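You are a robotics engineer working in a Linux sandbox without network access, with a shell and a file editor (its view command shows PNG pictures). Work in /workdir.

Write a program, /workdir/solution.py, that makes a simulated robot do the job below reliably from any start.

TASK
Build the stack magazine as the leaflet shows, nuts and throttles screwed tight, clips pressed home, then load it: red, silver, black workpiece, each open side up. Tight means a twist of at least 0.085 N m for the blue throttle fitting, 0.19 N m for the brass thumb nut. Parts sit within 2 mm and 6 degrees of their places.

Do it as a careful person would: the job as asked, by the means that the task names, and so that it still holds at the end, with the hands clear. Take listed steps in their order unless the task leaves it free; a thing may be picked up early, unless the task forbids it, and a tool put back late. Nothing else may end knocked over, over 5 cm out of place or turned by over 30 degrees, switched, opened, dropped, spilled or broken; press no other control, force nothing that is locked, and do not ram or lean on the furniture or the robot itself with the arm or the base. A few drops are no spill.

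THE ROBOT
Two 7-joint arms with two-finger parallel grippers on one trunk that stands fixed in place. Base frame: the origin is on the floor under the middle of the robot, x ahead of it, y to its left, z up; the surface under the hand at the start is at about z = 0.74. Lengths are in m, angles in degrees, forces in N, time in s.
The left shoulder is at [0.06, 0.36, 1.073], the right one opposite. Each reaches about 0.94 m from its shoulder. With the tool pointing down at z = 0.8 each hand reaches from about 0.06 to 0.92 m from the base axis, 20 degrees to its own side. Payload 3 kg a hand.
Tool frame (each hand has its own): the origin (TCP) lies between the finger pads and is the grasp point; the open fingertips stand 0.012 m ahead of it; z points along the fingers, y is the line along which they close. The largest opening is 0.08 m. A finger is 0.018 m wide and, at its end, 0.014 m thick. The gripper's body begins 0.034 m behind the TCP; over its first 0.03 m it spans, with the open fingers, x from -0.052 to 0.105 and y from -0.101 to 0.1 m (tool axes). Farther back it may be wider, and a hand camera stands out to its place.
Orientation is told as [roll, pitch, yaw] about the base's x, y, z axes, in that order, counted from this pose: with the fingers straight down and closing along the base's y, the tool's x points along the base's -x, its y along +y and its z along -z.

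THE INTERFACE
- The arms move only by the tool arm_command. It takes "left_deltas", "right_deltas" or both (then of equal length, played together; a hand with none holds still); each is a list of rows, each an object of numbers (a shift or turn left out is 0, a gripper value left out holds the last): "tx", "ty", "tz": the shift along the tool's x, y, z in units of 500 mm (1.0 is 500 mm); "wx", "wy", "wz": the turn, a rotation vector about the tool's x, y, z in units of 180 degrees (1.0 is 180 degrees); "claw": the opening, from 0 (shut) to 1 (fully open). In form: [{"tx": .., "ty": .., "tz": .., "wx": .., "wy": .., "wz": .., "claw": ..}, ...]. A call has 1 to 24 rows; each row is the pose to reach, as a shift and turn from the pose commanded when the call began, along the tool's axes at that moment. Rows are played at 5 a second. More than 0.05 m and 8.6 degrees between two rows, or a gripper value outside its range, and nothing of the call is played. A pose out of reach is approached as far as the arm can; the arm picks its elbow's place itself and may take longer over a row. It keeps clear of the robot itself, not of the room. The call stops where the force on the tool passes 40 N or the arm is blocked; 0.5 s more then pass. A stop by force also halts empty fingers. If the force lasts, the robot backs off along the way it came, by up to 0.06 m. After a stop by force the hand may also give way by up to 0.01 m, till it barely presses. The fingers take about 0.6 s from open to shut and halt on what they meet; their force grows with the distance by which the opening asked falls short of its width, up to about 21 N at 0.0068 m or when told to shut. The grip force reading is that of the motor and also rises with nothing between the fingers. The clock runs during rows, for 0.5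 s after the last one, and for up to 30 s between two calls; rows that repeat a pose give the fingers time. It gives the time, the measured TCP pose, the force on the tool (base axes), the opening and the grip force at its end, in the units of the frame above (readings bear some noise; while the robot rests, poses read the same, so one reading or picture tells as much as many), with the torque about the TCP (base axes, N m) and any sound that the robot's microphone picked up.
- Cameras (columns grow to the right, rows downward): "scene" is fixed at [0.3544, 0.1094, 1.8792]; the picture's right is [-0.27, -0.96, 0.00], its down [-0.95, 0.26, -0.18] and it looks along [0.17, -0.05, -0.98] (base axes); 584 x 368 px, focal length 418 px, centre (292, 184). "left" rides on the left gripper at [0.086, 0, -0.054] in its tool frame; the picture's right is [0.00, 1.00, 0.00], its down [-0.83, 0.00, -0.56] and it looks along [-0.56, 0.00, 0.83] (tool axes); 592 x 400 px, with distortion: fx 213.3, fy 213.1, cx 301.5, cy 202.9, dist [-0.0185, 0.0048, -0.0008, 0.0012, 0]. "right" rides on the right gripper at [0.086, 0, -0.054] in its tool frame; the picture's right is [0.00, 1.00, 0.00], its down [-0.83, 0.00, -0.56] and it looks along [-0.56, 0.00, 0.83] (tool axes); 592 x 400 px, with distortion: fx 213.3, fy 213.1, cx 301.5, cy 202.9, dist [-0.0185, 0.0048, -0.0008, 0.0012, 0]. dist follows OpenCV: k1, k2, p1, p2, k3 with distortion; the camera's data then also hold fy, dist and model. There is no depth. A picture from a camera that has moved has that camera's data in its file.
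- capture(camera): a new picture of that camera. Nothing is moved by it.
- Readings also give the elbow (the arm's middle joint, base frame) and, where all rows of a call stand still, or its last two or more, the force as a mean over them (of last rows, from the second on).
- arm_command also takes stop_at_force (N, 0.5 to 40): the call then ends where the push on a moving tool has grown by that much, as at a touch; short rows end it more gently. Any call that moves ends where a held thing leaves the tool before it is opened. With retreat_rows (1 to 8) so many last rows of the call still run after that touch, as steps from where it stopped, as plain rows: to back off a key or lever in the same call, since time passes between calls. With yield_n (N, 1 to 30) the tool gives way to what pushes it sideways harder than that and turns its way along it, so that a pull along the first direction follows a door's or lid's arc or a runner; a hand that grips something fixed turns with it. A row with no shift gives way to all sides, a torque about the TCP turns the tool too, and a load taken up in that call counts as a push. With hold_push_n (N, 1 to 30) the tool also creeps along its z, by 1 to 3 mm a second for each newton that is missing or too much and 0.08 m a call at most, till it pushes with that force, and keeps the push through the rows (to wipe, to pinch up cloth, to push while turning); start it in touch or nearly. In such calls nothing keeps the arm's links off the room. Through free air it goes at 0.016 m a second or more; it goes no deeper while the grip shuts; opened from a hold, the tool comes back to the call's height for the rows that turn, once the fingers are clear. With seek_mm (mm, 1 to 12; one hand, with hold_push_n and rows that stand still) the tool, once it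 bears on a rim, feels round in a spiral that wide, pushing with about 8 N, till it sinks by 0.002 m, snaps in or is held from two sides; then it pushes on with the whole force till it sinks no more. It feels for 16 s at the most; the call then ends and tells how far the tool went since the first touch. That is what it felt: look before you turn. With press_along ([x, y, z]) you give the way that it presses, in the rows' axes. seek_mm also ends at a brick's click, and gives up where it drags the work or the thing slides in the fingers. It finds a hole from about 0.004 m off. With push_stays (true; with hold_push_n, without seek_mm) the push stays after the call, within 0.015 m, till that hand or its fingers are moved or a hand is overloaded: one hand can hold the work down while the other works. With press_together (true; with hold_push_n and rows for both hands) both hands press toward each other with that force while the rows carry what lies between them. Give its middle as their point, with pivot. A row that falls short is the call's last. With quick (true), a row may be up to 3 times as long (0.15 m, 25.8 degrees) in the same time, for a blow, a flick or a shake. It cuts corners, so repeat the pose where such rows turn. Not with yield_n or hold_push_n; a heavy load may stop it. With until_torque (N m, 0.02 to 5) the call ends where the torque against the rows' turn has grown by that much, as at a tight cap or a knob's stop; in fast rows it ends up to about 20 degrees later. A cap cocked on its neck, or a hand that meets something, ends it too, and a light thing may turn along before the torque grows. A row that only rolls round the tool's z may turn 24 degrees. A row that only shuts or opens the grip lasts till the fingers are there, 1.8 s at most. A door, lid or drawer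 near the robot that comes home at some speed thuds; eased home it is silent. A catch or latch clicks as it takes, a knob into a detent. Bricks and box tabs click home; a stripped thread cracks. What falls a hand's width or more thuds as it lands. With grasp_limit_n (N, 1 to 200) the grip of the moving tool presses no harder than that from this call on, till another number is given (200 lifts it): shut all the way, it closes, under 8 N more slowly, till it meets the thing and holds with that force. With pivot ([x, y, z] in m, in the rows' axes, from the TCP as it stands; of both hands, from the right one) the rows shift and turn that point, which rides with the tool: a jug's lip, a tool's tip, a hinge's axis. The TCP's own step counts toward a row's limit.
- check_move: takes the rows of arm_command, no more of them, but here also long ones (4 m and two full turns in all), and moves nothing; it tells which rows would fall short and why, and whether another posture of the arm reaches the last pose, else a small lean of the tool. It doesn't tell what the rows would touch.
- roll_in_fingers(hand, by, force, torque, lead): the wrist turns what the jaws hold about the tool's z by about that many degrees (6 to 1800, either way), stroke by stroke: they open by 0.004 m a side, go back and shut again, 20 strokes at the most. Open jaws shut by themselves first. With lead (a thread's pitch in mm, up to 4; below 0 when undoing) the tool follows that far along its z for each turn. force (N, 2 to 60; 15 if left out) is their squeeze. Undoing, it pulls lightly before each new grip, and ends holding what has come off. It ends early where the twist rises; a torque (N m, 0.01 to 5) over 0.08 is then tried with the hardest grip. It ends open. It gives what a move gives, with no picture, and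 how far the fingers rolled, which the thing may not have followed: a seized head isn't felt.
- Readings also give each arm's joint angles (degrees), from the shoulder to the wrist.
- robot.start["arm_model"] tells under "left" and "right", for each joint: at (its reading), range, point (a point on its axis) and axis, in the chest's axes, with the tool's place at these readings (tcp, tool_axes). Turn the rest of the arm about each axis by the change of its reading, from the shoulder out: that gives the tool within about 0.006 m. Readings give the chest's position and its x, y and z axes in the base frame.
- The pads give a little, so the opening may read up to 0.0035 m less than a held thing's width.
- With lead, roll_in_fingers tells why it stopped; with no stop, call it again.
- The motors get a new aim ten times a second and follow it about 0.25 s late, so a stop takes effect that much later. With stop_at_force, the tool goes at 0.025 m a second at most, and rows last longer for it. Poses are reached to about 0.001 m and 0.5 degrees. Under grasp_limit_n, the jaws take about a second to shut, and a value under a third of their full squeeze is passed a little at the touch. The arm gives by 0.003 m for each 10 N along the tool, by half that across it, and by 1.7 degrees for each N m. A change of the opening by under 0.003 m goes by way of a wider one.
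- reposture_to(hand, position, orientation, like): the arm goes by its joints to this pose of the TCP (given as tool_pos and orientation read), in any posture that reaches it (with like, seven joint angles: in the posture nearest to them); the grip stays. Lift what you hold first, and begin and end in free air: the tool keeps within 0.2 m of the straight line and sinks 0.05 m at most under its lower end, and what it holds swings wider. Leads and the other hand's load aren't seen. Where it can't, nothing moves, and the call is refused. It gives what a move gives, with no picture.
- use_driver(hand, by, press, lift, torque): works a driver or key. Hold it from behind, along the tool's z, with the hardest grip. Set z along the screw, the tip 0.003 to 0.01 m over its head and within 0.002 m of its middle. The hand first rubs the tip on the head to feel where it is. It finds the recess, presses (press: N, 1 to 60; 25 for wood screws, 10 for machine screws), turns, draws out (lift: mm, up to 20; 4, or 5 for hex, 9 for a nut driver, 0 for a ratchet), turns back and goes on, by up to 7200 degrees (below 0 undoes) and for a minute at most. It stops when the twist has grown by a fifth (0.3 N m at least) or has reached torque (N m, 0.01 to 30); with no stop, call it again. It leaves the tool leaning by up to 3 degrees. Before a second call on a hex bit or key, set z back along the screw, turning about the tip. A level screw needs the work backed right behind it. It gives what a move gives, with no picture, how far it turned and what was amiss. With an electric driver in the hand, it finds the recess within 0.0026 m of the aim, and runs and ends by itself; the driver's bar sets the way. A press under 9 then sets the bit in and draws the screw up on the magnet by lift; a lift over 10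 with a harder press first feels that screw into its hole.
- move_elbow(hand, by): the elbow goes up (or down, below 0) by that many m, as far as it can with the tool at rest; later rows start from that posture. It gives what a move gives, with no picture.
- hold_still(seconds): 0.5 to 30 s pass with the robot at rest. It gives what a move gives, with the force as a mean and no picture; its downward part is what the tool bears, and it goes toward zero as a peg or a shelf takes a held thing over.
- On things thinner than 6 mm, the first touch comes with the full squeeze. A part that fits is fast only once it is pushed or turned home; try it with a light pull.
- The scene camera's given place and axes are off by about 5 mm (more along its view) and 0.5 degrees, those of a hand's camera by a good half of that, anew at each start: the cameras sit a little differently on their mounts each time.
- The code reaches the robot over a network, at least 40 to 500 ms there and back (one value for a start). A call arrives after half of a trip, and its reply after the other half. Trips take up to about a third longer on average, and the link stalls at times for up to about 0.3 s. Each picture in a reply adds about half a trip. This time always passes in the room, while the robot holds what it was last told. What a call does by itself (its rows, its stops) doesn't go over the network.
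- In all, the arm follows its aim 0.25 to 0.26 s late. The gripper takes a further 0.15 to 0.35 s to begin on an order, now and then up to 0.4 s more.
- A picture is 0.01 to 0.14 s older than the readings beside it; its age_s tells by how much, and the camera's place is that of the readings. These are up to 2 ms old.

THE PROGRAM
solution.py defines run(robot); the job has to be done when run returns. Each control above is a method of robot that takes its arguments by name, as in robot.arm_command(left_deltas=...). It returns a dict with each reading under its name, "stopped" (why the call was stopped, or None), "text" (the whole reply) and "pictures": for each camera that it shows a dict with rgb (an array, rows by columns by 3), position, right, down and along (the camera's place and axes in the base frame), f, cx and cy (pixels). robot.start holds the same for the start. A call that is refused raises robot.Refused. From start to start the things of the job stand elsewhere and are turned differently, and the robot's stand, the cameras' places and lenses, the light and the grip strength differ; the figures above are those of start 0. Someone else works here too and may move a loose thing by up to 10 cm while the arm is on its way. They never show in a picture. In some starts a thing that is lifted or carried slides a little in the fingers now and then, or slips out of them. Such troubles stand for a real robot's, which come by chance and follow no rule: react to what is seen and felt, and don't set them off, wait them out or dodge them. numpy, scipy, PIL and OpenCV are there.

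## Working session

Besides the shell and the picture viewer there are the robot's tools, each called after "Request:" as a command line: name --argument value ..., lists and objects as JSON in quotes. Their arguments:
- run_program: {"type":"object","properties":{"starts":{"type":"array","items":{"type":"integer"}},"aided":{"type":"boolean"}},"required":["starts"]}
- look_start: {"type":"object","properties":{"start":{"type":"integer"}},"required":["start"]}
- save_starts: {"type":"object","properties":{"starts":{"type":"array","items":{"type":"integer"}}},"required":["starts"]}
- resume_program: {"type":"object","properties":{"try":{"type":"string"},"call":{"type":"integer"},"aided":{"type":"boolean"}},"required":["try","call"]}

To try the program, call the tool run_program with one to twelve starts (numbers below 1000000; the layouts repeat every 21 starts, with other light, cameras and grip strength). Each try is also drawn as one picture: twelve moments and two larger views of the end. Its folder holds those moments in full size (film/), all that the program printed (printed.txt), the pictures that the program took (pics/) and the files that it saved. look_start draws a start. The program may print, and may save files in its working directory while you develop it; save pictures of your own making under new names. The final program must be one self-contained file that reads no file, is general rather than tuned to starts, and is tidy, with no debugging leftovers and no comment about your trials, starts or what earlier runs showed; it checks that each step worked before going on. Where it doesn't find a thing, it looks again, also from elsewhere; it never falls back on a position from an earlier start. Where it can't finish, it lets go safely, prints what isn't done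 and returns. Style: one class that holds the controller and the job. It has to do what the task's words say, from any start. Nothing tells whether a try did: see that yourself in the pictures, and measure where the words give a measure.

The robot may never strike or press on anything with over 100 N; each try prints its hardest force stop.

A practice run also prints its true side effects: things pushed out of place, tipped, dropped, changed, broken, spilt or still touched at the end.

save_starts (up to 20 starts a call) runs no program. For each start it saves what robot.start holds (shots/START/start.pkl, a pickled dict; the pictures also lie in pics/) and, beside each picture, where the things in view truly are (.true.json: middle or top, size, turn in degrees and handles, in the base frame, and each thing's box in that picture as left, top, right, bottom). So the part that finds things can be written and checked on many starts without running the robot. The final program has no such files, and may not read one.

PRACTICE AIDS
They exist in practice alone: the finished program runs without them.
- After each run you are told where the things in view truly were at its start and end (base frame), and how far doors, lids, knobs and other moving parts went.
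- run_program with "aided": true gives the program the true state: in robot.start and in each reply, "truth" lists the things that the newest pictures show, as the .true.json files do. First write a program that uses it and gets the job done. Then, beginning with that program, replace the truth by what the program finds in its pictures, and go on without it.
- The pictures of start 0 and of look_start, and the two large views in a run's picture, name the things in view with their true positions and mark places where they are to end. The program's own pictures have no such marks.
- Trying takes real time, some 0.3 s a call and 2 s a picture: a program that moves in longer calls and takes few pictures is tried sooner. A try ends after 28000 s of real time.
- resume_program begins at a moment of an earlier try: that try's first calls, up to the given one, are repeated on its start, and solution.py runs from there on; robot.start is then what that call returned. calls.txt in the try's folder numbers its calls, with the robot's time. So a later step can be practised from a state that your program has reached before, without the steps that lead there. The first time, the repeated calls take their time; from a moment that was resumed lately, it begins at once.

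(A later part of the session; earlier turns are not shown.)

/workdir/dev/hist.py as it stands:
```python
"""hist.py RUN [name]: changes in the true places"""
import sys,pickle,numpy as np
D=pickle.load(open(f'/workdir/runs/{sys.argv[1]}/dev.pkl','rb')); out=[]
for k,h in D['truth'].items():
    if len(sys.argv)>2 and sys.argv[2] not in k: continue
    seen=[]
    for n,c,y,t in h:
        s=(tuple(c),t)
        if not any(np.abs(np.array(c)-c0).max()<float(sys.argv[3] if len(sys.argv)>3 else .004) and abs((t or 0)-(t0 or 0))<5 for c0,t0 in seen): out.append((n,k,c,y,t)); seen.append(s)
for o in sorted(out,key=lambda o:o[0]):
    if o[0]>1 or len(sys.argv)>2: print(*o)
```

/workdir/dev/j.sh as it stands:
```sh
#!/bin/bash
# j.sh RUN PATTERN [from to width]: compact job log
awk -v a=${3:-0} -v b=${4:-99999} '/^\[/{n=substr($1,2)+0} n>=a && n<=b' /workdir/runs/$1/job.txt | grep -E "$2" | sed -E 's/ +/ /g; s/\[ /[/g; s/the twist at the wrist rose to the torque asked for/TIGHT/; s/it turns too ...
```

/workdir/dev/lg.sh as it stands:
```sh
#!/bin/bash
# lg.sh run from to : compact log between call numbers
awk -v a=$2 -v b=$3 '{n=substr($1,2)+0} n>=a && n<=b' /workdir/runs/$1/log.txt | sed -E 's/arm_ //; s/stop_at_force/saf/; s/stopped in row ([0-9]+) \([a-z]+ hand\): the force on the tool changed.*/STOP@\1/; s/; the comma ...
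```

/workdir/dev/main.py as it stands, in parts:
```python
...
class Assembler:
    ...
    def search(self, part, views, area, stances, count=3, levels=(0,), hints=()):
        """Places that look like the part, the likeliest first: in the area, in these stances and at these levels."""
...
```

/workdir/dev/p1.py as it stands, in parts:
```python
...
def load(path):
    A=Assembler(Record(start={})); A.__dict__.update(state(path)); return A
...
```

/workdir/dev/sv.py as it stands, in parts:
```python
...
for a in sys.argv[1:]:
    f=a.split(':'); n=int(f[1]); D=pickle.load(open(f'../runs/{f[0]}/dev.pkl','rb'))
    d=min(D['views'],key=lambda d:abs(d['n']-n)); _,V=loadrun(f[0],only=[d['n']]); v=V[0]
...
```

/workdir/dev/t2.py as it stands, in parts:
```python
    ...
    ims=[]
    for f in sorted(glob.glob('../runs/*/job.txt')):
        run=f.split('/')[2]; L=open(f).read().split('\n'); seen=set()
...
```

```bash
cd /workdir/dev; ./j.sh 021_start60 '.' 120 9999 170 | uniq | head -120
```

```text
[124] picked gap 40.8
[126] held pusher s0.41 c0.97 d [0.8 -0.2 0.3 0.1 -0.3 -0.4]
[126] plate plate s0.70 c0.93 d [-0.1 -0. -0. -0. -0. -0. ]
[131] held pusher s0.61 c0.95 d [-0.5 -0.7 0.5 -0.6 0.1 -0.7]
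[131] plate plate s0.59 c0.96 d [-0.1 -0. 0. 0. -0. -0. ]
[133] release off [0.9 -1.4 0.4]
[137] plate plate s0.65 c0.98 d [0.3 -0.2 0. -0. -0. 0. ]
[137] inspect pusher s0.61 c0.91 d [1.3 0.6 -0.3 -0.3 -0.6 -0.1]
[137] == 4 cylinder t=284
[137] plan cylinder [577.9 198.6 740. ] -137 l lean 0 x 3 slant 0 cost 2
[139] see cylinder s0.64 c0.88 d [-0.5 0.1 0. -0. -0. 0.1]
[144] picked gap 17.2
[146] held cylinder s0.56 c0.95 d [-0. -0.1 0.4 0.1 -0.5 -0.4]
[146] plate plate s0.65 c0.91 d [-0. 0.3 -0. -0. -0. 0. ]
[150] seek [[.0003, .0004, -.0008]] sank snap
[150] release off [-0.4 0.1 0.3]
[154] plate plate s0.62 c0.92 d [0.2 0. 0. -0. -0. 0. ]
[154] inspect cylinder s0.71 c0.98 d [-0.6 -0.1 0.5 -0. 0. -0.2]
[154] == 5 throttle t=312
[154] plan throttle [453.9 259.7 740. ] -0 l lean 0 x 0 slant 0 cost 2
[156] !unseen throttle s0.27 c.00 #1 d [-3.3 -49.8 0. -0. 0. 0. ]
[156] !not picked gap 79.9
[162] !located throttle [458.5 193.1 749.8] -85 tilt 93 ['[458.5 193.1 749.8] -85 tilt 93 m0.74 s0.55 c0.67', '[456.3 184.8 774.3] -160 tilt 175 m0.59 s0.25 c0.46', '[313
[162] plan throttle [807.2 74.3 740. ] 0 l lean 10 x 0 slant 0 cost 5
[164] see throttle s0.70 c0.58 d [-0.5 -0.3 -0. 0. 0. 0. ]
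[169] picked gap 16.3
[171] held throttle s0.67 c0.52 d [0.7 -0.1 0.8 -0.1 -0.7 0. ]
[171] plate plate s0.63 c0.90 d [-0.5 -0.4 -0. 0. -0. -0.2]
[171] base cylinder s0.55 c0.94 d [-0.1 0. 0. 0. -0. 0.1]
[175] seek [[.0009, .0002, -.0026]] sank pop
[175] release off [1.5 0.2 2.3]
[179] plate plate s0.61 c0.92 d [0.3 0.3 0. -0. -0. 0.1]
[179] inspect throttle s0.73 c0.73 d [-0.1 0.4 -0.6 0.2 -0. -0. ]
[182] heard snap
[190] roll 720.0 6 [718.6 88.6 798.7]
[192] roll 302.0 4 [719.3 87.7 799.3] TIGHT
[193] roll 2.0 2 [719.1 87.8 799.1] TIGHT
[197] plate plate s0.53 c0.96 d [1.6 1.1 0. -0. 0. -0. ]
[197] inspect throttle s0.68 c0.84 d [-0.4 0.3 -0.6 -0. 0.1 -0. ]
[197] == 6 throttle t=476
[197] plan throttle [458.5 193.1 749.8] -85 tilt 93 r lean 29 x -8 slant 0 cost 13
[202] see throttle s0.67 c0.77 d [0.3 -0.1 0.8 0.7 -3.8 -0. ]
[207] picked gap 14.3
[210] held throttle s0.63 c0.75 d [0.9 0. -0.4 0. -1.2 -0. ]
[210] plate plate s0.65 c0.92 d [0.2 -0.6 -0. -0. -0. -0.1]
[210] base cylinder s0.63 c1.00 d [-0.2 0. 0. -0. 0. -0.1]
[213] heard pop
[214] seek [[-.0009, -.0086, -.0011]]
[214] release off [-1.4 -8.1 3.3]
[218] plate plate s0.64 c0.93 d [-0.1 -0.6 -0. -0. -0. 0.2]
[218] inspect throttle s0.27 c0.27 #3 d [-0.5 0.6 5.7 -0.2 0.3 0. ]
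[218] !! mount the throttle did not stay in its place
[218] == 6 throttle t=525
[221] plate plate s0.54 c0.89 d [0.2 0.3 0. -0. -0. -0.3]
[221] inspect throttle s0.28 c0.20 #1 d [-0.1 1.6 -1.8 0. 0. 0. ]
[227] !located throttle [718.1 -9.2 778.4] -17 ['[718.1 -9.2 778.4] -17 m0.35 s0.67 c0.77', '[715.3 -7.2 778.6] -0 tilt 6 m0.33 s0.59 c0.77', '[718.7 -9.3 779.9] -0 tilt 
[227] plan throttle [718.1 -9.2 778.4] -17 r lean 1 x 0 slant 0 cost 3
[229] see throttle s0.71 c0.84 d [0.4 -0.4 -0.5 -0.8 -0.4 -0. ]
[234] picked gap 16.8
[236] held throttle s0.35 c0.77 #4 d [3.9 0. -0.4 -0. 1.4 0. ]
[236] plate plate s0.47 c0.96 d [-0.1 -0. 0. 0. 0. -0. ]
[236] base cylinder s0.15 c0.90 d [-0.3 0.5 0. 0. -0. -0. ]
[239] release off [0.8 0.2 1.5]
[243] plate plate s0.58 c0.92 d [0. 0.1 0. -0. -0. 0. ]
[243] inspect throttle s0.69 c0.85 #1 d [1.6 0.3 -3.3 0.1 0.5 0. ]
[256] roll 720.0 6 [718.3 -4.6 798.7]
[258] roll 345.0 5 [717.8 -4.5 799.2] TIGHT
[259] roll 2.0 2 [717.4 -5.1 799.2] TIGHT
[263] plate plate s0.56 c0.94 d [-1.9 1.2 0. 0. -0. 0.2]
[263] inspect throttle s0.71 c0.84 d [0.6 0.2 -0.4 0.1 0. -0. ]
[263] == 7 pin t=709
[263] plan pin [485.9 -383.6 740. ] -0 r lean 0 x 0 slant 0 cost 8
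[265] see pin s0.73 c0.76 #1 d [0.5 0.5 -0. 0. -0. -0. ]
[270] picked gap 12.8
[272] held pin s0.53 c0.95 d [0.9 0.1 0.4 0.1 -1.4 0. ]
[272] plate plate s0.52 c0.96 d [-0.7 -0.1 0. 0. -0. -0.1]
[272] base cylinder s0.62 c0.94 d [1. 0.2 -0. 0. 0. 0.2]
[275] heard snap
[276] seek [[-.0027, .0022, -.0016]] sank pop
[277] seek [[.0018, -.0023, -.002]] sank
[277] release off [-0.2 0.5 6.2]
[281] plate plate s0.48 c0.91 #2 d [8.3 -0.1 0. -0. -0. 0. ]
[281] inspect pin s0.38 c0.70 #3 d [-0.1 -1.1 7.5 0.5 -0.1 0. ]
[281] !! mount the pin did not stay in its place
[281] == 7 pin t=759
[284] plate plate s0.46 c0.91 d [0.4 -0. 0. 0. -0. 0. ]
[284] inspect pin s0.36 c0.75 #3 d [-0.5 -1.2 7.7 0.6 -0.3 -0. ]
[290] !located pin [718.4 -46.8 767.4] -0 tilt 13 ['[718.4 -46.8 767.4] -0 tilt 13 m0.78 s0.64 c0.90', '[719.1 -46.4 767.3] -0 tilt 12 m0.77 s0.58 c0.88', '[716. -42.1 76
[290] plan pin [718.4 -46.8 767.4] -0 tilt 13 r lean 13 x 0 slant 0 cost 10
[292] see pin s0.83 c0.90 #1 d [-0.7 -0.1 0.8 1.8 1.2 0. ]
[297] picked gap 12.4
[299] held pin s0.57 c0.87 d [-0.3 0.3 0.3 0.4 0.9 0. ]
[299] plate plate s0.46 c0.95 #3 d [-9. 0.1 0. 0. -0. 0. ]
[299] base cylinder s0.32 c0.95 d [0.2 -0.3 -0. -0. 0. -0.1]
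[301] held pin s0.59 c0.86 d [-0.8 0.3 0.2 0.4 1.1 0. ]
[301] plate plate s0.47 c0.91 d [-0.1 0.1 0. 0. -0. -0. ]
[301] base cylinder s0.31 c0.96 d [-0.1 -0.2 -0. -0. 0. -0.1]
[305] seek [[-.0018, .0001, -.0065]]
[306] seek [[-.0024, .0003, -.0083]] sank
[306] release off [-3.4 0.3 3.1]
[310] plate plate s0.39 c0.81 d [0. -0.2 0. 0. -0. 0. ]
[310] inspect pin s0.12 c0.16 #3 d [-0.5 -0.2 8.8 0.2 -0.3 -0. ]
[310] !! mount the pin did not stay in its place
[310] == 7 pin t=832
[313] plate plate s0.35 c0.80 #1 d [-0.1 0. 0. 0. -0. 0. ]
[313] inspect pin s0.11 c0.16 #3 d [-0.6 -0.3 9. 0.2 -0.4 -0. ]
[338] !located pin [700.6 -13.7 771.5] -89 tilt 93 ['[700.6 -13.7 771.5] -89 tilt 93 m0.43 s0.36 c0.77', '[701.3 -13.5 771.5] -90 tilt 95 m0.42 s0.28 c0.78', '[679.9 -38.
[338] !! next_move no hand can get at the pin
[338] == 7 pin t=871
[338] !! next_move no hand can get at the pin
[338] == 7 pin t=871
[338] !! next_move no hand can get at the pin
[338] == 7 pin t=871
[338] !! next_move no hand can get at the pin
[340] end 7 sim 904.6 real 1154
```

```bash
cd /workdir/dev; ./lg.sh 021_start60 171 176 250 | grep -v '##'; echo; ./lg.sh 021_start60 210 216 330 | grep -v '##'; echo; grep -H "pop" ../runs/0{19,20,21}_start*/job.txt | sed -E 's/..\/runs\///; s/\/job.txt//; s/ +/ /g; s/it sank and bears again.*comm/sank/' | cut -c1-140
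```

```text
[172] 347s l 4 at [717.7 87.1 820.5] [-0.3 -9.4 -74.5] F [0.4,-0.4,-0.9] M [0.01,0.02,0.0] gap 16.3 27.6 | q 
[173] 348s l 3 at [718.4 88.8 815.3] [0.2 -9.9 -74.6] F [0.0,0.5,0.2] M [0.02,0.01,0.0] gap 16.3 28.5 | q 
[174] 350s l 5 saf: 5 at [718.9 87.5 810.7] [0.2 -9.9 -74.6] F [-1.6,0.1,0.9] M [0.02,0.03,0.04] gap 16.3 28.5 STOP@4
[175] 355s l 3 hold_push_n: 10,seek_mm: 3 at [719.6 87.8 808. ] [-0.7 -9.5 -75. ] F [-0.4,0.5,0.5] M [0.01,-0.03,0.02] gap 16.5 27.8 went [0.0009,0.0002,-0.0026] heard: pop stopped in row 3 (left hand): it sank and bears again,or is held from two sid
[176] 356s l 1 gap: 25.3 at [719.6 87.8 807.9] [-0.7 -9.5 -75. ] F [0.2,0.1,0.7] M [0.02,-0.01,-0.01] gap 25.6 0.1 | q 

[211] 507s r 3 at [711.2 2.6 824.1] [0. 62.7 165.1] F [1.3,-0.4,-0.3] M [-0.01,0.01,-0.01] gap 14.3 28.2 | q 
[212] 509s r 4 at [709.9 1.6 816.8] [0. 62.7 165.1] F [0.1,-0.4,0.2] M [0.02,0.02,0.05] gap 14.3 27.7 | q 
[213] 510s r 4 saf: 5 at [709.9 2. 816. ] [0.8 62.2 165.8] F [0.2,-0.2,-2.0] M [-0.06,0.05,0.0] gap 14.3 28.3 heard: pop STOP@3
[214] 521s r 3 hold_push_n: 10,seek_mm: 3 at [708.9 -6.7 811.7] [0.2 62.6 163.4] F [2.9,-1.5,7.7] M [-0.06,-0.11,-0.03] gap 14.3 28.1 went [-0.0009,-0.0086,-0.0011] | q [76,67,-54,96,-57,13,-51]
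[215] 522s r 1 gap: 23.3 at [709. -6.6 811.7] [0.2 62.6 163.4] F [-0.8,-0.2,-0.9] M [0.03,-0.01,0.0] gap 23.8 0.1 | q 
[216] 523s r 4 at [707.5 -5.6 837.4] [0.3 62.5 163.5] F [0.9,-1.5,-0.1] M [-0.04,0.01,0.03] gap 23.8 0.2 | q 

020_start24:[231] seek [[0.0008, -0.0002, -0.0018]] sank pop
020_start29:[492] seek [[0.0015, -0.0007, 0.0005]] sank pop
020_start36:[253] roll 2.0 2 [735.4 43. 801.8] the twist at the wrist rose to the torque asked for pop
020_start40:[201] roll 720.0 6 [755.2 61.7 800.4] pop
021_start45:[183] seek [[-0.0024, 0.0002, 0.0004]] sank pop
021_start47:[151] seek [[0.0002, 0.0009, -0.0024]] sank pop
021_start54:[185] roll 720.0 6 [746.6 149.5 799.5] pop
021_start57:[204] roll 1.0 2 [741.9 129.5 800.1] it has come off its thread and is still held pop
021_start58:[210] roll 340.0 4 [742.4 16.7 797.5] it has come off its thread and is still held pop
021_start60:[175] seek [[0.0009, 0.0002, -0.0026]] sank pop
021_start60:[213] heard pop
021_start60:[276] seek [[-0.0027, 0.0022, -0.0016]] sank pop
```

```bash
cd /workdir/dev; cat off.py; cat p1.py | head -30; python - <<'E'
import pickle
d=pickle.load(open('../runs/021_start54/dev.pkl','rb'))
for k,v in d['truth'].items(): print(k,len(v),v[-1])
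E
```

```text
"""offline helpers for runs made with the dev harness"""
import sys,pickle,zlib,time,os
os.chdir('/workdir/dev')
for f in('a_geom','b_see','c_plan','d_job'): exec(open(f'src/{f}.py').read())
np.set_printoptions(suppress=True,linewidth=200,precision=2)
def mm(T): return untwist(T)*[1e3,1e3,1e3,57.296,57.296,57.296]
def loadrun(run,label=True,only=None):
    D=pickle.load(open(f'../runs/{run}/dev.pkl','rb')); V=[]
    for d in D['views']:
        if only is not None and d['n'] not in only: continue
        im=np.float32(cv2.imdecode(d['png'],1)); fx,fy,cx,cy,dist=d['intr']
        v=Record(n=d['n'],hand=d['hand'],tool=d['tool'],mount=D['mounts'][d['hand']],gap=d['gap'],image=im,level=float(np.median(im)),fx=fx,fy=fy,cx=cx,cy=cy,dist=dist,parts=d['parts'])
        if label: label_colours(v,D['tones'][v.hand])
        V.append(v)
    return D,V
def state(path): return pickle.loads(zlib.decompress(open('../runs/'+path,'rb').read()))
def draw(v,parts=(),s=2,crop=None,gain=None):
    g=gain or 235/np.percentile(v.image,99.5)
    im=cv2.resize(np.uint8(np.clip(v.image*g,0,255)),None,fx=s,fy=s,interpolation=cv2.INTER_CUBIC)
    for name,F in parts:
        sh=SHAPES[name] if isinstance(name,str) else name
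        seen=inv(camera(v))@F; eye=inv(seen)[:3,3]
        if norm(eye)>.6: continue
        P,_,_=outline(sh,eye,max(.001,.012*norm(eye))); P=P[~hidden(sh,eye,P)]; L=apply(seen,P); L=L[L[:,2]>.02]
        for x,y in (project(v,L)+.5)*s-.5:
            if 0<=x<im.shape[1]-1 and 0<=y<im.shape[0]-1: im[int(round(y)),int(round(x))]=(255,0,255)
    if crop: im=im[crop[1]*s:crop[3]*s,crop[0]*s:crop[2]*s]
    cv2.putText(im,str(getattr(v,'n','')),(3,14),0,.5,(255,255,0),1)
    return im
def mont(name,ims,cols):
    h=max(i.shape[0] for i in ims); w=max(i.shape[1] for i in ims); rows=-(-len(ims)//cols)
    M=np.zeros((rows*h,cols*w,3),np.uint8)
    for k,i in enumerate(ims): M[k//cols*h:k//cols*h+i.shape[0],k%cols*w:k%cols*w+i.shape[1]]=i
    cv2.imwrite(f'/workdir/v/{name}.png',M[...,::-1])
from off import *
import glob
def topmap(A,area=(.3,1.1,-.62,.68),s=1,extra=()):
    H=A.heights(); x0,x1,y0,y1=area
    im=np.dstack([np.clip(255-H*2500,40,255)]*3).astype(np.uint8); im[A.furniture>0]=(im[A.furniture>0]*[1,.6,.6]).astype(np.uint8); im[(A.free==0)&(H==0)]=(200,200,255)
    for P,c in extra: im[cells(P)]=c
    a,b=cells(np.array([x0,y0])),cells(np.array([x1,y1]))
    im=im[a[0]:b[0],a[1]:b[1]].transpose(1,0,2)[::-1,::-1]
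    return cv2.resize(np.ascontiguousarray(im),None,fx=s,fy=s,interpolation=cv2.INTER_NEAREST)
def load(path):
    A=Assembler(Record(start={})); A.__dict__.update(state(path)); return A
if __name__=='__main__':
    mont('m',[topmap(load(p)) for p in('019_start15/ck_50.pkz','019_start16/ck_64.pkz','019_start18/ck_32.pkz','019_start19/ck_51.pkz')],2)
feeder base plate 432 (432, [0.744, 0.085, 0.771], -91.0, 0)
gold guide rail 864 (432, [0.713, 0.006, 0.767], 89.0, 0)
white pusher 432 (432, [0.744, 0.075, 0.765], -92.0, 0)
orange link pin 401 (432, [0.745, 0.112, 0.774], 93.0, 0)
red end stop 432 (432, [0.741, -0.08, 0.77], 89.0, 0)
blue tube bridge 432 (432, [0.743, 0.004, 0.791], -91.0, 0)
clear magazine tube 432 (432, [0.743, 0.005, 0.824], -60.0, 0)
red workpiece 432 (432, [0.744, 0.005, 0.766], -10.0, 0)
silver workpiece 432 (432, [0.742, 0.004, 0.791], 144.0, 0)
black workpiece 332 (432, [0.743, 0.003, 0.816], 93.0, 0)
push cylinder 432 (432, [0.746, 0.177, 0.771], -92.0, 0)
blue throttle fitting 841 (432, [0.748, 0.239, 0.793], -105.0, 0)
black reed switch 864 (432, [0.747, 0.215, 0.779], -92.0, 0)
green light sensor 134 (429, [0.741, -0.079, 0.79], -92.0, 0)
brass thumb nut 20 (429, [0.771, -0.034, 0.799], -86.0, 0)
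```

```bash
cd /workdir/dev; for k in throttle pin reed sensor stop nut bridge tube rail cylinder pusher; do echo "--- $k"; for r in ../runs/021_start*; do awk -v k="$k" '/== [0-9]+ /{on=($4==k)} on && /seek|release off/' $r/job.txt | sed -E 's/ +/ /g; s/it sank and bears again.*comm/sank/; s/\[[0-9]+\] //; s/0\.00/.00/g; s/release off/R/' | tr '\n' ' ' | cut -c1-260; echo; done | grep . ; done | head -110
```

```text
--- throttle
seek [[-.0024, .0002, .0004]] sank pop R [-2.1 -0.3 2.9] R [-0. -0.4 2.7] 
seek [[.0002, .0009, -.0024]] sank pop R [1. 0.7 2.3] R [-0.8 0.8 2.9] 
R [ 0.2 -0.4 2.6] R [ 0.2 -0.2 2. ] 
R [-0.1 0.2 2.3] R [-0.4 0.2 2.5] 
seek [[-.0007, -.0003, .0001]] sank  R [-0.3 -0.4 2.2] R [-0.5 0.3 2.4] 
R [-0.2 0. 2.4] R [0.2 0.5 2.8] 
seek [[.0009, .0002, -.0026]] sank pop R [1.5 0.2 2.3] seek [[-.0009, -.0086, -.0011]]  R [-1.4 -8.1 3.3] R [0.8 0.2 1.5] 
--- pin
seek [[-.0026, .0007, -.0003]] sank  R [-1.6 0.2 1. ] 
seek [[-.0014, .0009, 0.0]] sank  R [-1. 0.5 1.1] 
seek [[-.0008, .0007, -0.0148]] sank  R [-0.2 0. 1.3] 
R [ 0.7 -0.8 1.1] 
R [-0. -0.1 1.8] 
seek [[.0012, -.0006, -0.0154]] sank  R [-0.2 -0.6 1.6] 
seek [[-.0027, .0022, -.0016]] sank pop seek [[.0018, -.0023, -.002]] sank  R [-0.2 0.5 6.2] seek [[-.0018, .0001, -.0065]]  seek [[-.0024, .0003, -.0083]] sank  R [-3.4 0.3 3.1] 
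--- reed
R [-0.3 -0.4 0.2] R [ 0.3 -0.5 0.3] 
R [-0.5 0.3 0.4] R [0. 0.4 0.2] 
R [0.1 0.6 0.6] R [0. 1. 0.8] 
R [0.1 0. 1. ] R [0. 0.1 0.5] 
R [-0.5 -0.1 0.3] R [-0.1 -0.1 0. ] 
--- sensor
R [-0.6 -1.2 0.3] 
R [-0.6 1.1 -0.4] 
R [ 0.4 -0.1 -0.6] 
R [-0.2 0.3 0.1] 
seek [[-.0023, -.0006, .0001]]  seek [[-.0024, .0007, .0002]]  seek [[.0012, -.0021, .0005]]  seek [[-.0007, -.0026, .0001]]  seek [[.0004, .0029, 0.0]]  seek [[.0002, .0045, -.0067]] sank  R [1.7 8.1 1.7] 
R [ 0. -0.6 0.1] 
--- stop
seek [[-.001, -.0001, -.0024]]  R [-1.8 -0.8 -0.3] 
R [ 1.2 -0.7 0.4] 
seek [[-.0002, -.0033, -0.0135]] sank  seek [[-.003, .0023, -0.0105]] sank  R [ 1.2 -0.4 -0.6] 
R [0.4 0.1 1.1] 
R [0.2 0.7 0.2] 
R [0.7 0.3 1. ] 
R [ 0.6 -0.2 -0. ] 
--- nut
R [-1.3 0.5 6.1] seek [[-.0001, 0.0, -.0002]] sank  R [-0.8 0.4 6.2] 
R [-0.4 -0.1 6.6] seek [[-.0003, -.0007, -.0048]] sank  R [ 0.4 -0.1 5.7] 
R [-0.2 -0.1 5.7] R [-0.2 -0.6 5.9] 
seek [[-.0007, -.0001, -.0047]] sank  R [-0.2 0.2 6.1] seek [[-.0003, -.0012, -.0046]] sank  R [-0.5 -0.2 6.6] 
seek [[.0002, .0008, -.0003]] sank  R [0.4 1.2 5.9] R [0.4 0.7 6.4] 
--- bridge
R [0.6 0. 0.1] 
R [0.7 0.4 0.4] 
R [1. 0.1 0.3] 
R [0.1 0.3 0.2] 
R [0.5 0.3 0.1] 
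--- tube
R [-0.5 -0.5 -0.3] 
seek [[-.0012, -.0004, -0.0112]] sank  R [0.4 0. 0.1] 
R [-0. -1.3 -0.6] 
R [ 0.3 1. -0. ] 
R [-0. -0.1 -0.2] 
--- rail
seek [[-.0014, .0001, -.0001]] sank  R [-2.1 0. 0.3] 
seek [[.0002, -.0002, 0.0]] sank  R [ 0.6 -0.5 0.4] R [-0.5 -0.4 1. ] 
R [0.5 0.6 0.1] R [ 0.2 -0.8 0.4] 
R [ 0.2 -0.3 0.6] R [-0.2 0.3 0.2] 
seek [[.0007, -.0003, -.0006]] sank  R [ 0.3 -0.8 -0.4] seek [[-.0008, -.0005, .0003]] sank  R [-0.7 -1. 0. ] 
seek [[-.0004, 0.0, -.0001]] sank  R [ 0.4 -0.7 0.6] seek [[-.0013, .0002, 0.0]] sank  R [-1.2 0.3 0.5] 
seek [[.0006, .0001, -.0001]] sank  R [ 0.1 -0.1 -0.2] seek [[-.002, .0004, -.0002]]  R [-2.3 0.4 -0. ] 
R [0. 0.2 0.5] seek [[-.0008, -.0006, -0.0447]] sank  R [0.6 0.1 0.1] 
R [ 0.2 -0.1 0.5] seek [[.0009, .0005, -0.0299]] sank  R [ 0.1 0.8 -0.1] 
seek [[-.0003, -.0005, -0.0298]] sank  R [ 0.3 -1. 0.4] 
--- cylinder
seek [[.0002, -.0007, -.0037]] sank snap R [ 0.1 -0.6 -0.1] 
seek [[0.0, -.0001, -.0034]] sank snap R [ 0. -0.1 -0.2] 
seek [[0.0, -.0004, -.0042]] sank snap R [-0.1 -0.4 -0.1] 
R [0. 0.2 0.5] 
R [-0.1 -0. 0.5] 
seek [[.0012, -.0003, -.0037]] sank snap R [ 1.3 0. -0.1] 
seek [[.0003, .0004, -.0008]] sank snap R [-0.4 0.1 0.3] 
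--- pusher
R [ 0.8 -0.8 0.4] 
seek [[-.001, .0008, -.0005]]  R [ 1. -0.3 0. ] 
seek [[.0023, .0011, -0.0271]] sank  R [0.2 0.3 1. ] 
R [-0.1 -0.5 2. ] 
R [ 0.2 -0.4 0.3] 
R [0.2 0.6 0.1] 
R [ 0.9 -1.4 0.4] 
```

```bash
cd /workdir/dev; cat > k1.py <<'E'
"""show the calls around each seek"""
import sys,re,glob
for r in sorted(glob.glob(f'../runs/{sys.argv[1]}_start*')):
    L=open(r+'/log.txt').read().split('\n'); name=''
    calls=[]
    for l in L:
        m=re.search(r'## == \d+ (\w+)',l)
        if m: name=m[1]
        if '##' in l or ' at [' not in l: continue
        z=[float(x) for x in re.search(r' at \[([^\]]*)\]',l)[1].split()]
        F=re.search(r' F (\[[^\]]*\])',l)[1]
        st=re.search(r'stopped in row (\d+)',l)
        calls.append((z,F,st[1] if st else '-',l))
        if 'seek_mm' in l and name in sys.argv[2:] and 'seek_mm' not in calls[-2][3]:
            a,b,c=calls[-3:]; w=re.search(r'went[^\[]*(\[[^\]]*\])',l)
            print(r[-7:],name,l.split()[0],'rows',b[3].split()[4],'stop',b[2],'d1',[round(q-p,1) for p,q in zip(a[0],b[0])],b[1],'d2',[round(q-p,1) for p,q in zip(b[0],c[0])],w and w[1].replace('0.00','.00'),'pop'*('pop' in l))
E
python k1.py 021 throttle pin rail nut stop tube cylinder pusher; grep -m2 -h "stopped in row" ../runs/021_start45/log.txt | cut -c150-600
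```

```text
start44 rail [47] rows 19 stop 9 d1 [0.8, -0.7, -22.3] [0.4, -0.1, -2.4] d2 [-1.4, 0.4, -28.8] [-.0014, .0001, -.0001] 
start45 rail [60] rows 19 stop 16 d1 [0.8, -1.1, -41.1] [-0.6, -1.0, -2.4] d2 [0.1, 0.1, -8.8] [.0002, -.0002, 0.0] 
start45 stop [110] rows 3 stop 3 d1 [0.1, 0.0, -0.4] [0.2, -0.3, -0.8] d2 [-0.7, -0.3, -2.5] [-.001, -.0001, -.0024] 
start45 cylinder [166] rows 6 stop 5 d1 [0.6, -0.8, -8.2] [0.6, -1.1, -0.1] d2 [0.2, -0.7, -3.8] [.0002, -.0007, -.0037] 
start45 throttle [183] rows 4 stop 3 d1 [1.0, 0.3, -3.4] [1.0, -0.4, 0.6] d2 [-3.4, 0.3, -2.1] [-.0024, .0002, .0004] pop
start45 pin [247] rows 9 stop 7 d1 [1.1, -1.2, -11.8] [-2.9, 2.1, 0.7] d2 [-2.9, 1.1, -7.0] [-.0026, .0007, -.0003] 
start45 nut [378] rows 5 stop 4 d1 [-1.4, -1.7, -5.0] [-0.2, -0.3, -0.4] d2 [-0.7, 0.4, -4.2] [-.0001, 0.0, -.0002] 
start47 pusher [113] rows 12 stop 3 d1 [0.0, -0.7, -3.6] [0.3, -0.9, -1.1] d2 [0.2, 0.5, -26.7] [-.001, .0008, -.0005] 
start47 cylinder [134] rows 7 stop 7 d1 [-1.0, -0.7, -9.9] [0.7, -0.1, 0.0] d2 [0.0, -0.2, -3.9] [0.0, -.0001, -.0034] 
start47 throttle [151] rows 5 stop 4 d1 [0.8, -1.3, -4.6] [-0.3, 0.2, 0.6] d2 [0.3, 1.3, -2.5] [.0002, .0009, -.0024] pop
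start47 pin [211] rows 8 stop 4 d1 [0.1, -0.2, -3.3] [0.6, 0.1, -0.6] d2 [-1.1, 1.3, -14.3] [-.0014, .0009, 0.0] 
start47 nut [361] rows 5 stop 4 d1 [0.0, -0.2, -3.2] [0.2, -0.2, -0.4] d2 [-0.4, -0.7, -5.1] [-.0003, -.0007, -.0048] 
start47 tube [394] rows 7 stop 3 d1 [0.1, 0.0, -3.4] [-0.1, 0.3, -0.5] d2 [-0.8, -0.1, -11.1] [-.0012, -.0004, -0.0112] 
start50 rail [46] rows 19 stop 12 d1 [-1.1, -0.1, -28.6] [1.8, 0.6, -1.5] d2 [0.8, -0.3, -21.7] [.0007, -.0003, -.0006] 
start50 rail [79] rows 19 stop 10 d1 [0.1, -0.6, -21.9] [-0.4, 0.7, -2.0] d2 [-0.8, -0.7, -29.7] [-.0008, -.0005, .0003] 
start50 stop [129] rows 10 stop 2 d1 [1.7, 0.0, 0.4] [0.1, 0.8, 3.1] d2 [-0.2, -3.3, -13.7] [-.0002, -.0033, -0.0135] 
start50 pusher [161] rows 12 stop 3 d1 [-0.9, -0.2, -2.3] [0.5, -0.1, 0.4] d2 [2.6, 1.5, -27.2] [.0023, .0011, -0.0271] 
start50 cylinder [182] rows 6 stop 5 d1 [0.5, 0.0, -7.1] [0.7, -0.6, 0.5] d2 [-0.1, -0.5, -5.5] [0.0, -.0004, -.0042] 
start50 pin [393] rows 9 stop 4 d1 [1.6, 0.0, -5.3] [0.0, 0.7, -0.1] d2 [-0.4, 0.7, -14.9] [-.0008, .0007, -0.0148] 
start54 rail [47] rows 19 stop 9 d1 [0.3, -1.7, -19.7] [1.7, -0.7, -1.6] d2 [-0.3, 0.2, -29.7] [-.0004, 0.0, -.0001] 
start54 rail [78] rows 19 stop 4 d1 [0.0, 0.1, -5.2] [0.1, 0.1, -0.8] d2 [-1.9, 0.0, -45.5] [-.0013, .0002, 0.0] 
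start54 nut [305] rows 5 stop 3 d1 [0.6, 0.1, -4.7] [-1.4, 1.0, -0.1] d2 [-0.4, -0.2, -4.6] [-.0007, -.0001, -.0047] 
start54 nut [339] rows 5 stop 3 d1 [0.4, -0.5, -2.8] [0.2, -0.4, -0.2] d2 [-0.1, -1.1, -4.5] [-.0003, -.0012, -.0046] 
start57 rail [60] rows 19 stop 18 d1 [-0.7, 0.0, -46.1] [0.7, -0.8, -1.6] d2 [0.8, 0.5, -4.1] [.0006, .0001, -.0001] 
start57 rail [92] rows 19 stop 7 d1 [-0.5, -0.2, -16.3] [3.1, 3.3, -2.9] d2 [-1.5, 0.4, -34.0] [-.002, .0004, -.0002] 
start57 throttle [191] rows 4 stop 4 d1 [1.3, -0.3, -4.2] [1.2, 0.2, 0.8] d2 [-0.9, -0.3, -2.4] [-.0007, -.0003, .0001] 
start58 rail [79] rows 18 stop 3 d1 [-0.4, 0.5, -3.5] [0.3, 0.1, -2.3] d2 [-0.9, -0.1, -45.2] [-.0008, -.0006, -0.0447] 
start58 cylinder [153] rows 7 stop 6 d1 [1.3, 0.3, -8.7] [-0.6, -0.6, -0.9] d2 [1.3, -0.4, -4.6] [.0012, -.0003, -.0037] 
start58 pin [246] rows 9 stop 4 d1 [-0.4, 1.2, -1.9] [1.5, -0.4, 0.5] d2 [1.0, -0.8, -15.7] [.0012, -.0006, -0.0154] 
start58 nut [332] rows 5 stop 4 d1 [-0.4, 0.4, -4.6] [-1.1, 0.4, -0.5] d2 [0.3, 1.0, -4.2] [.0002, .0008, -.0003] 
start60 rail [78] rows 19 stop 7 d1 [-0.4, 1.0, -12.9] [0.0, 1.3, -3.0] d2 [1.1, 0.5, -37.6] [.0009, .0005, -0.0299] 
start60 cylinder [150] rows 7 stop 6 d1 [-1.3, -0.5, -10.2] [4.7, 0.4, -2.0] d2 [0.2, 0.4, -3.6] [.0003, .0004, -.0008] 
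start60 throttle [175] rows 5 stop 4 d1 [0.5, -1.3, -4.6] [-1.6, 0.1, 0.9] d2 [0.7, 0.3, -2.7] [.0009, .0002, -.0026] pop
start60 throttle [214] rows 4 stop 3 d1 [0.0, 0.4, -0.8] [0.2, -0.2, -2.0] d2 [-1.0, -8.7, -4.3] [-.0009, -.0086, -.0011] 
start60 pin [276] rows 9 stop 5 d1 [2.1, 1.0, -10.1] [0.1, 1.1, 1.0] d2 [-2.6, 2.2, -1.6] [-.0027, .0022, -.0016] pop
start60 pin [305] rows 9 stop 3 d1 [0.2, -0.2, -2.4] [1.0, 0.4, 0.2] d2 [-1.6, 0.6, -7.0] [-.0018, .0001, -.0065] 
start61 rail [47] rows 19 stop 4 d1 [-0.8, 0.1, -5.6] [-0.2, 0.0, -1.8] d2 [0.3, -0.7, -44.4] [-.0003, -.0005, -0.0298] 
n row 16 (left hand): the force on the tool changed by as much as was asked; the commanded pose now lies on the row's line, as far along as the tool got | q [14, 78, 37, 48, -23, 51, -54]
 the left tool went since the first touch: [0.0002, -0.0002, 0.0] stopped in row 3 (left hand): it sank and bears again, or is held from two sides; the commanded pose is now the measured one | q [14, 79, 37, 47, -23, 51, -55]
```

```bash
cd /workdir/dev; ./lg.sh 021_start45 105 111 230; echo; ./lg.sh 021_start50 124 131 230; echo; ./j.sh 021_start45 '.' 405 9999 150 | grep -E "workp|seek|release|!|base" ; python - <<'E'
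import pickle
d=pickle.load(open('../runs/021_start45/dev.pkl','rb'))
for k in ('red workpiece','silver workpiece','black workpiece','white pusher','clear magazine tube'):
    last=None
    for t in d['truth'][k]:
        if t[0]>400 and t[1:]!=last: print(k,t); last=t[1:]
E
```

```text
[105] 267s r 7 at [773. -184.5 802. ] [-0.3 -0.1 2.1] F [-0.7,-0.2,-0.1] M [-0.02,-0.04,0.04] gap 17.4 26.8 | q [12,53,3,78,-4,49,14]
[106] ## held stop s0.65 c0.91 d [-0.1 0.6 -0.1 0. -0.3 0.3]
[106] ## plate plate s0.60 c0.97 d [-0.3 0.1 0. 0. -0. -0.1]
[107] 270s r 3 at [775.7 -184.3 800.3] [0.2 -0.7 1.7] F [-2.2,-1.1,13.6] M [0.12,-0.22,0.07] gap 17.4 27.1 | q 
[108] 272s r 8 at [773.3 -185.9 776.7] [0. 0.9 1.8] F [-1.8,0.0,4.5] M [-0.05,0.13,0.01] gap 17.9 27.1 | q [11,56,3,76,-3,49,14]
[109] 274s r 3 saf: 5 at [773.4 -185.9 776.3] [-0.1 0.5 1.7] F [0.2,-0.3,-0.8] M [0.03,0.01,0.03] gap 17.9 27.0 STOP@3
[110] 291s r 3 hold_push_n: 10,seek_mm: 3 at [772.7 -186.2 773.8] [-0.1 2.2 0.1] F [-3.1,-1.2,6.0] M [0.01,0.29,0.03] gap 17.9 27.1 went [-0.001,-0.0001,-0.0024] | q [12,57,3,74,-3,51,15]
[110] ## seek [[-0.001,-0.0001,-0.0024]] 
[110] ## release off [-1.8 -0.8 -0.3]
[111] 293s r 1 gap: 26.4 at [772.6 -186.2 773.8] [0. 2.3 0. ] F [0.4,0.8,0.2] M [-0.03,0.0,0.0] gap 26.9 0.2 | q 

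[124] 286s r 21 at [733.5 -163.4 802.6] [0.5 -0.2 1.1] F [0.5,-0.7,1.1] M [-0.01,-0.02,0.0] gap 17.6 37.9 | q [12,47,5,89,-4,44,18]
[125] ## held stop s0.63 c0.93 d [-0.2 -1. 0.9 -1.1 -0.3 -0.1]
[125] ## plate plate s0.63 c0.98 d [-0.2 -0.2 -0. -0. 0. 0. ]
[126] 288s r 4 at [736.4 -163.5 799.5] [0.9 -1.6 1.2] F [-5.7,-0.8,18.6] M [0.13,-0.11,0.05] gap 17.6 38.3 | q 
[127] 290s r 8 at [735.9 -163.8 797.1] [1. -2.9 1.2] F [-4.3,-0.5,35.4] M [0.33,-0.73,0.04] gap 17.6 37.7 | q [12,47,4,91,-5,39,18]
[128] 291s r 10 saf: 5 at [737.6 -163.8 797.5] [1.3 -3.1 1.2] F [0.1,0.8,3.1] M [0.05,-0.07,-0.03] gap 17.6 37.8 STOP@2
[129] 295s r 3 hold_push_n: 10,seek_mm: 3 at [737.4 -167.1 783.8] [0.9 -0.7 1.3] F [0.0,0.9,0.0] M [-0.04,0.0,-0.02] gap 17.6 37.9 went [-0.0002,-0.0033,-0.0135] stopped in row 3 (right hand): it sank and bears again,or is held fr
[129] ## seek [[-0.0002,-0.0033,-0.0135]] it sank and bears again,or is held from two sides; the comm 
[130] 300s r 3 hold_push_n: 10,seek_mm: 3 at [734.5 -164.8 773.1] [0.1 0.9 1.4] F [-0.2,0.2,0.6] M [-0.03,0.04,0.01] gap 17.6 38.0 went [-0.003,0.0023,-0.0105] stopped in row 3 (right hand): it sank and bears again,or is held from
[130] ## seek [[-0.003,0.0023,-0.0105]] it sank and bears again,or is held from two sides; the comm 
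[130] ## release off [1.2 -0.4 -0.6]
[131] 302s r 1 gap: 26.6 at [734.9 -165. 773.2] [0.1 0.9 1.4] F [0.4,-0.6,1.1] M [0.0,-0.01,-0.02] gap 26.8 0.1 | q 

[405] base bridge s0.51 c0.93 d [0. 0.4 -0. 0. 0. 0. ]
[408] release off [-0.5 -0.5 -0.3]
[412] == 15 red workpiece t=1457
[412] plan red workpiece [933.8 -393.8 740. ] -0 r lean 40 x 0 slant 0 cost 24
[414] see red workpiece s0.72 c1.00 d [-1. 0.8 0. 0. -0. -0. ]
[421] held red workpiece s0.62 c1.00 d [-0. 0.4 -0.3 0.5 0.4 -0. ]
[421] base tube s0.33 c0.16 d [-0.2 0.3 -0. -0. -0. -0. ]
[424] release off [1.2 -1.2 -0.9]
[429] inspect red workpiece s0.37 c1.00 #3 d [0.2 -1.2 12.6 0.6 0.2 0. ]
[429] == 16 silver workpiece t=1494
[429] plan silver workpiece [654.9 -359.3 740. ] -0 r lean 0 x 0 slant 0 cost 8
[431] see silver workpiece s0.60 c0.77 d [0.3 0. -0. -0. 0. -0. ]
[438] held silver workpiece s0.62 c0.69 d [0.1 0.3 -0.2 0.1 -0. 0. ]
[438] base tube s0.66 c0.42 d [0.7 -0.8 0. 0. -0. 0. ]
[441] release off [-0.4 0.6 -0.4]
[446] inspect silver workpiece s0.27 c1.00 #3 d [0.1 -0.4 7.5 0.2 0. 0. ]
[446] == 17 black workpiece t=1530
[446] plan black workpiece [572.1 -298.7 740. ] 0 r lean 0 x 0 slant 0 cost 8
[448] see black workpiece s0.65 c0.82 #1 d [0.6 0.4 -0. -0. 0. -0. ]
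[455] held black workpiece s0.59 c0.88 d [0.5 0.1 -0.6 0.1 0.4 0. ]
[455] base tube s0.40 c0.37 d [0.2 -2. -0. 0. -0. 0. ]
[458] release off [-0.2 1.1 -0.1]
[463] inspect black workpiece s0.31 c0.71 #2 d [0.3 -0. 4.3 0. 0.1 -0. ]
red workpiece (401, [0.933, -0.393, 0.752], 115.0, 0)
red workpiece (418, [0.933, -0.393, 0.753], 115.0, 0)
red workpiece (419, [0.933, -0.393, 0.777], 115.0, 0)
red workpiece (420, [0.769, -0.102, 0.894], 73.0, 0)
red workpiece (422, [0.77, -0.1, 0.881], 73.0, 1)
red workpiece (423, [0.769, -0.101, 0.875], 72.0, 1)
red workpiece (424, [0.771, -0.102, 0.861], 73.0, 1)
red workpiece (425, [0.77, -0.102, 0.789], 73.0, 13)
red workpiece (442, [0.77, -0.102, 0.789], 73.0, 12)
red workpiece (458, [0.77, -0.102, 0.789], 73.0, 13)
silver workpiece (401, [0.655, -0.359, 0.752], 72.0, 0)
silver workpiece (435, [0.655, -0.359, 0.753], 72.0, 0)
silver workpiece (436, [0.656, -0.359, 0.777], 72.0, 0)
silver workpiece (437, [0.768, -0.1, 0.893], 89.0, 0)
silver workpiece (439, [0.769, -0.103, 0.881], 89.0, 0)
silver workpiece (440, [0.769, -0.103, 0.875], 89.0, 0)
silver workpiece (441, [0.769, -0.102, 0.861], 89.0, 0)
silver workpiece (442, [0.768, -0.101, 0.815], 92.0, 11)
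silver workpiece (458, [0.768, -0.101, 0.815], 92.0, 10)
silver workpiece (459, [0.768, -0.102, 0.815], 92.0, 11)
black workpiece (401, [0.573, -0.299, 0.752], -56.0, 0)
black workpiece (452, [0.573, -0.299, 0.753], -56.0, 0)
black workpiece (453, [0.572, -0.3, 0.777], -56.0, 0)
black workpiece (454, [0.769, -0.1, 0.891], -39.0, 0)
black workpiece (455, [0.769, -0.099, 0.891], -39.0, 0)
black workpiece (456, [0.767, -0.102, 0.883], -39.0, 1)
black workpiece (457, [0.768, -0.103, 0.875], -39.0, 0)
black workpiece (458, [0.767, -0.101, 0.862], -39.0, 1)
black workpiece (459, [0.768, -0.101, 0.84], -42.0, 10)
white pusher (401, [0.767, -0.031, 0.765], -87.0, 0)
clear magazine tube (401, [0.657, -0.243, 0.775], -51.0, 0)
clear magazine tube (402, [0.658, -0.243, 0.775], -51.0, 0)
clear magazine tube (403, [0.658, -0.243, 0.8], -51.0, 0)
clear magazine tube (404, [0.768, -0.101, 0.857], -49.0, 0)
clear magazine tube (406, [0.77, -0.1, 0.845], -49.0, 1)
clear magazine tube (407, [0.771, -0.101, 0.839], -49.0, 0)
clear magazine tube (408, [0.77, -0.101, 0.824], -49.0, 0)
clear magazine tube (425, [0.769, -0.102, 0.824], -52.0, 0)
clear magazine tube (442, [0.768, -0.102, 0.825], -50.0, 2)
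clear magazine tube (458, [0.768, -0.102, 0.824], -51.0, 1)
clear magazine tube (459, [0.768, -0.101, 0.825], -51.0, 2)
```

```bash
cd /workdir/dev; ./j.sh 021_start57 '.' 579 642 170 | head -50; python hist.py 021_start57 sensor 2>&1 | tail -22; cat sv.py | head -20
```

```text
[579] !not picked gap 36.2
[579] plan sensor [606.4 148.6 751.8] 60 tilt 88 r lean 2 x 5 slant 0 cost 41 -> [606.1 150.6 751. ] 60 tilt 90
[581] see sensor s0.37 c0.99 #2 d [0.7 38.1 -13.3 -80.2 10.3 -6.4]
[581] !not picked gap 80.0
[581] !! fetch the sensor could not be picked up
[581] == 8 sensor t=1399
[581] plan sensor [579.9 179. 752.2] -17 tilt 79 r lean 23 x 5 slant 0 cost 20 -> [578.6 160.8 740. ] 150
[583] see sensor s0.50 c0.77 d [-4.4 3.1 -4.2 -4.3 -3.2 -5.4]
[588] picked gap 23.8
[591] held sensor s0.59 c0.56 d [0.3 -0.1 1.1 -0. 0.2 0.3]
[596] plan sensor [579.2 160.1 740. ] 150 r lean 10 x 0 slant 0 cost 4
[599] see sensor s0.56 c0.81 d [4.2 1.1 -0. -0. -0. 0.9]
[604] picked gap 23.8
[607] held sensor s0.57 c0.82 d [1.3 0.2 0.4 0.3 0.1 0.2]
[607] plate plate s0.58 c0.90 d [-0.3 0.3 -0. 0. 0. -0.1]
[607] base stop s0.67 c0.90 d [-0.2 -0. -0. -0. 0. 0.1]
[611] seek [[-.0023, -.0006, .0001]]
[612] seek [[-.0024, .0007, .0002]]
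[615] held sensor s0.74 c0.79 d [0.4 0.2 0.2 0.2 0.1 0.1]
[615] plate plate s0.59 c0.91 d [0.5 -0. -0. 0. 0. -0. ]
[615] base stop s0.63 c0.90 d [-0. -0.3 -0. -0. 0. -0. ]
[619] seek [[.0012, -.0021, .0005]]
[620] seek [[-.0007, -.0026, .0001]]
[623] held sensor s0.75 c0.79 d [0.1 0.1 0.1 0. 0. 0.1]
[623] plate plate s0.61 c0.93 d [-0.2 -0.2 -0. 0. 0. 0. ]
[623] base stop s0.64 c0.90 d [0. -0.3 -0. -0. 0. 0. ]
[627] seek [[.0004, .0029, 0.0]]
[628] seek [[.0002, .0045, -.0067]] sank
[629] release off [1.7 8.1 1.7]
[633] plate plate s0.63 c0.88 d [0.1 0.3 -0. -0. 0. 0.1]
[633] inspect sensor s0.31 c0.31 #2 d [1.1 0.6 3. -0.3 0.3 0.1]
[633] !! mount the sensor did not stay in its place
[633] == 8 sensor t=1577
[636] plate plate s0.70 c0.87 d [-0.1 -0.3 0. -0. 0. 0.1]
[636] inspect sensor s0.23 c0.31 #3 d [-0.8 -0.5 8.8 -0.3 -0.2 -0.1]
[642] !located sensor [701.4 -160.8 765.4] 175 tilt 91 ['[701.4 -160.8 765.4] 175 tilt 91 m0.54 s0.74 c0.93', '[725.6 -163.2 764.9] -7 tilt 89 m0.54 s0.73 c0.82', '[702. 
[642] !! next_move no hand can get at the sensor
[642] == 8 sensor t=1592
483 green light sensor [0.602, 0.141, 0.775] -95.0 90
484 green light sensor [0.599, 0.139, 0.773] 58.0 105
486 green light sensor [0.599, 0.14, 0.753] 53.0 94
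500 green light sensor [0.598, 0.14, 0.773] -172.0 90
503 green light sensor [0.602, 0.141, 0.753] -138.0 88
515 green light sensor [0.602, 0.143, 0.773] 62.0 97
533 green light sensor [0.605, 0.141, 0.749] -139.0 90
574 green light sensor [0.569, 0.188, 0.749] -135.0 90
588 green light sensor [0.569, 0.188, 0.775] -147.0 89
589 green light sensor [0.576, 0.166, 0.792] 140.0 111
590 green light sensor [0.579, 0.161, 0.78] 151.0 91
592 green light sensor [0.576, 0.16, 0.763] 151.0 91
593 green light sensor [0.579, 0.16, 0.754] 151.0 91
605 green light sensor [0.7, -0.173, 0.814] -101.0 90
606 green light sensor [0.714, -0.187, 0.816] -95.0 90
608 green light sensor [0.711, -0.186, 0.805] -96.0 90
609 green light sensor [0.712, -0.186, 0.8] -96.0 90
612 green light sensor [0.707, -0.186, 0.798] -95.0 90
620 green light sensor [0.711, -0.19, 0.798] -96.0 90
627 green light sensor [0.711, -0.182, 0.798] -95.0 91
628 green light sensor [0.712, -0.177, 0.791] -97.0 90
630 green light sensor [0.714, -0.162, 0.763] 157.0 90
"""sv.py RUN:n[:x0,y0,x1,y1[:scale]] ... : views with the believed parts drawn in -> v/m.png"""
from off import *
ims=[]
for a in sys.argv[1:]:
    f=a.split(':'); n=int(f[1]); D=pickle.load(open(f'../runs/{f[0]}/dev.pkl','rb'))
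    d=min(D['views'],key=lambda d:abs(d['n']-n)); _,V=loadrun(f[0],only=[d['n']]); v=V[0]
    P=[(assembly([s for s in LEAFLET[:d['done']] if not s.fall]) if nm=='plate' else nm,F) for nm,F in v.parts]
    crop=tuple(map(int,f[2].split(','))) if len(f)>2 and f[2] else None
    ims.append(draw(v,[] if len(f)>4 else P,int(f[3]) if len(f)>3 else 1,crop))
mont('m',ims,min(len(ims),2 if ims[0].shape[1]>450 else 3 if ims[0].shape[1]>320 else 4))
```

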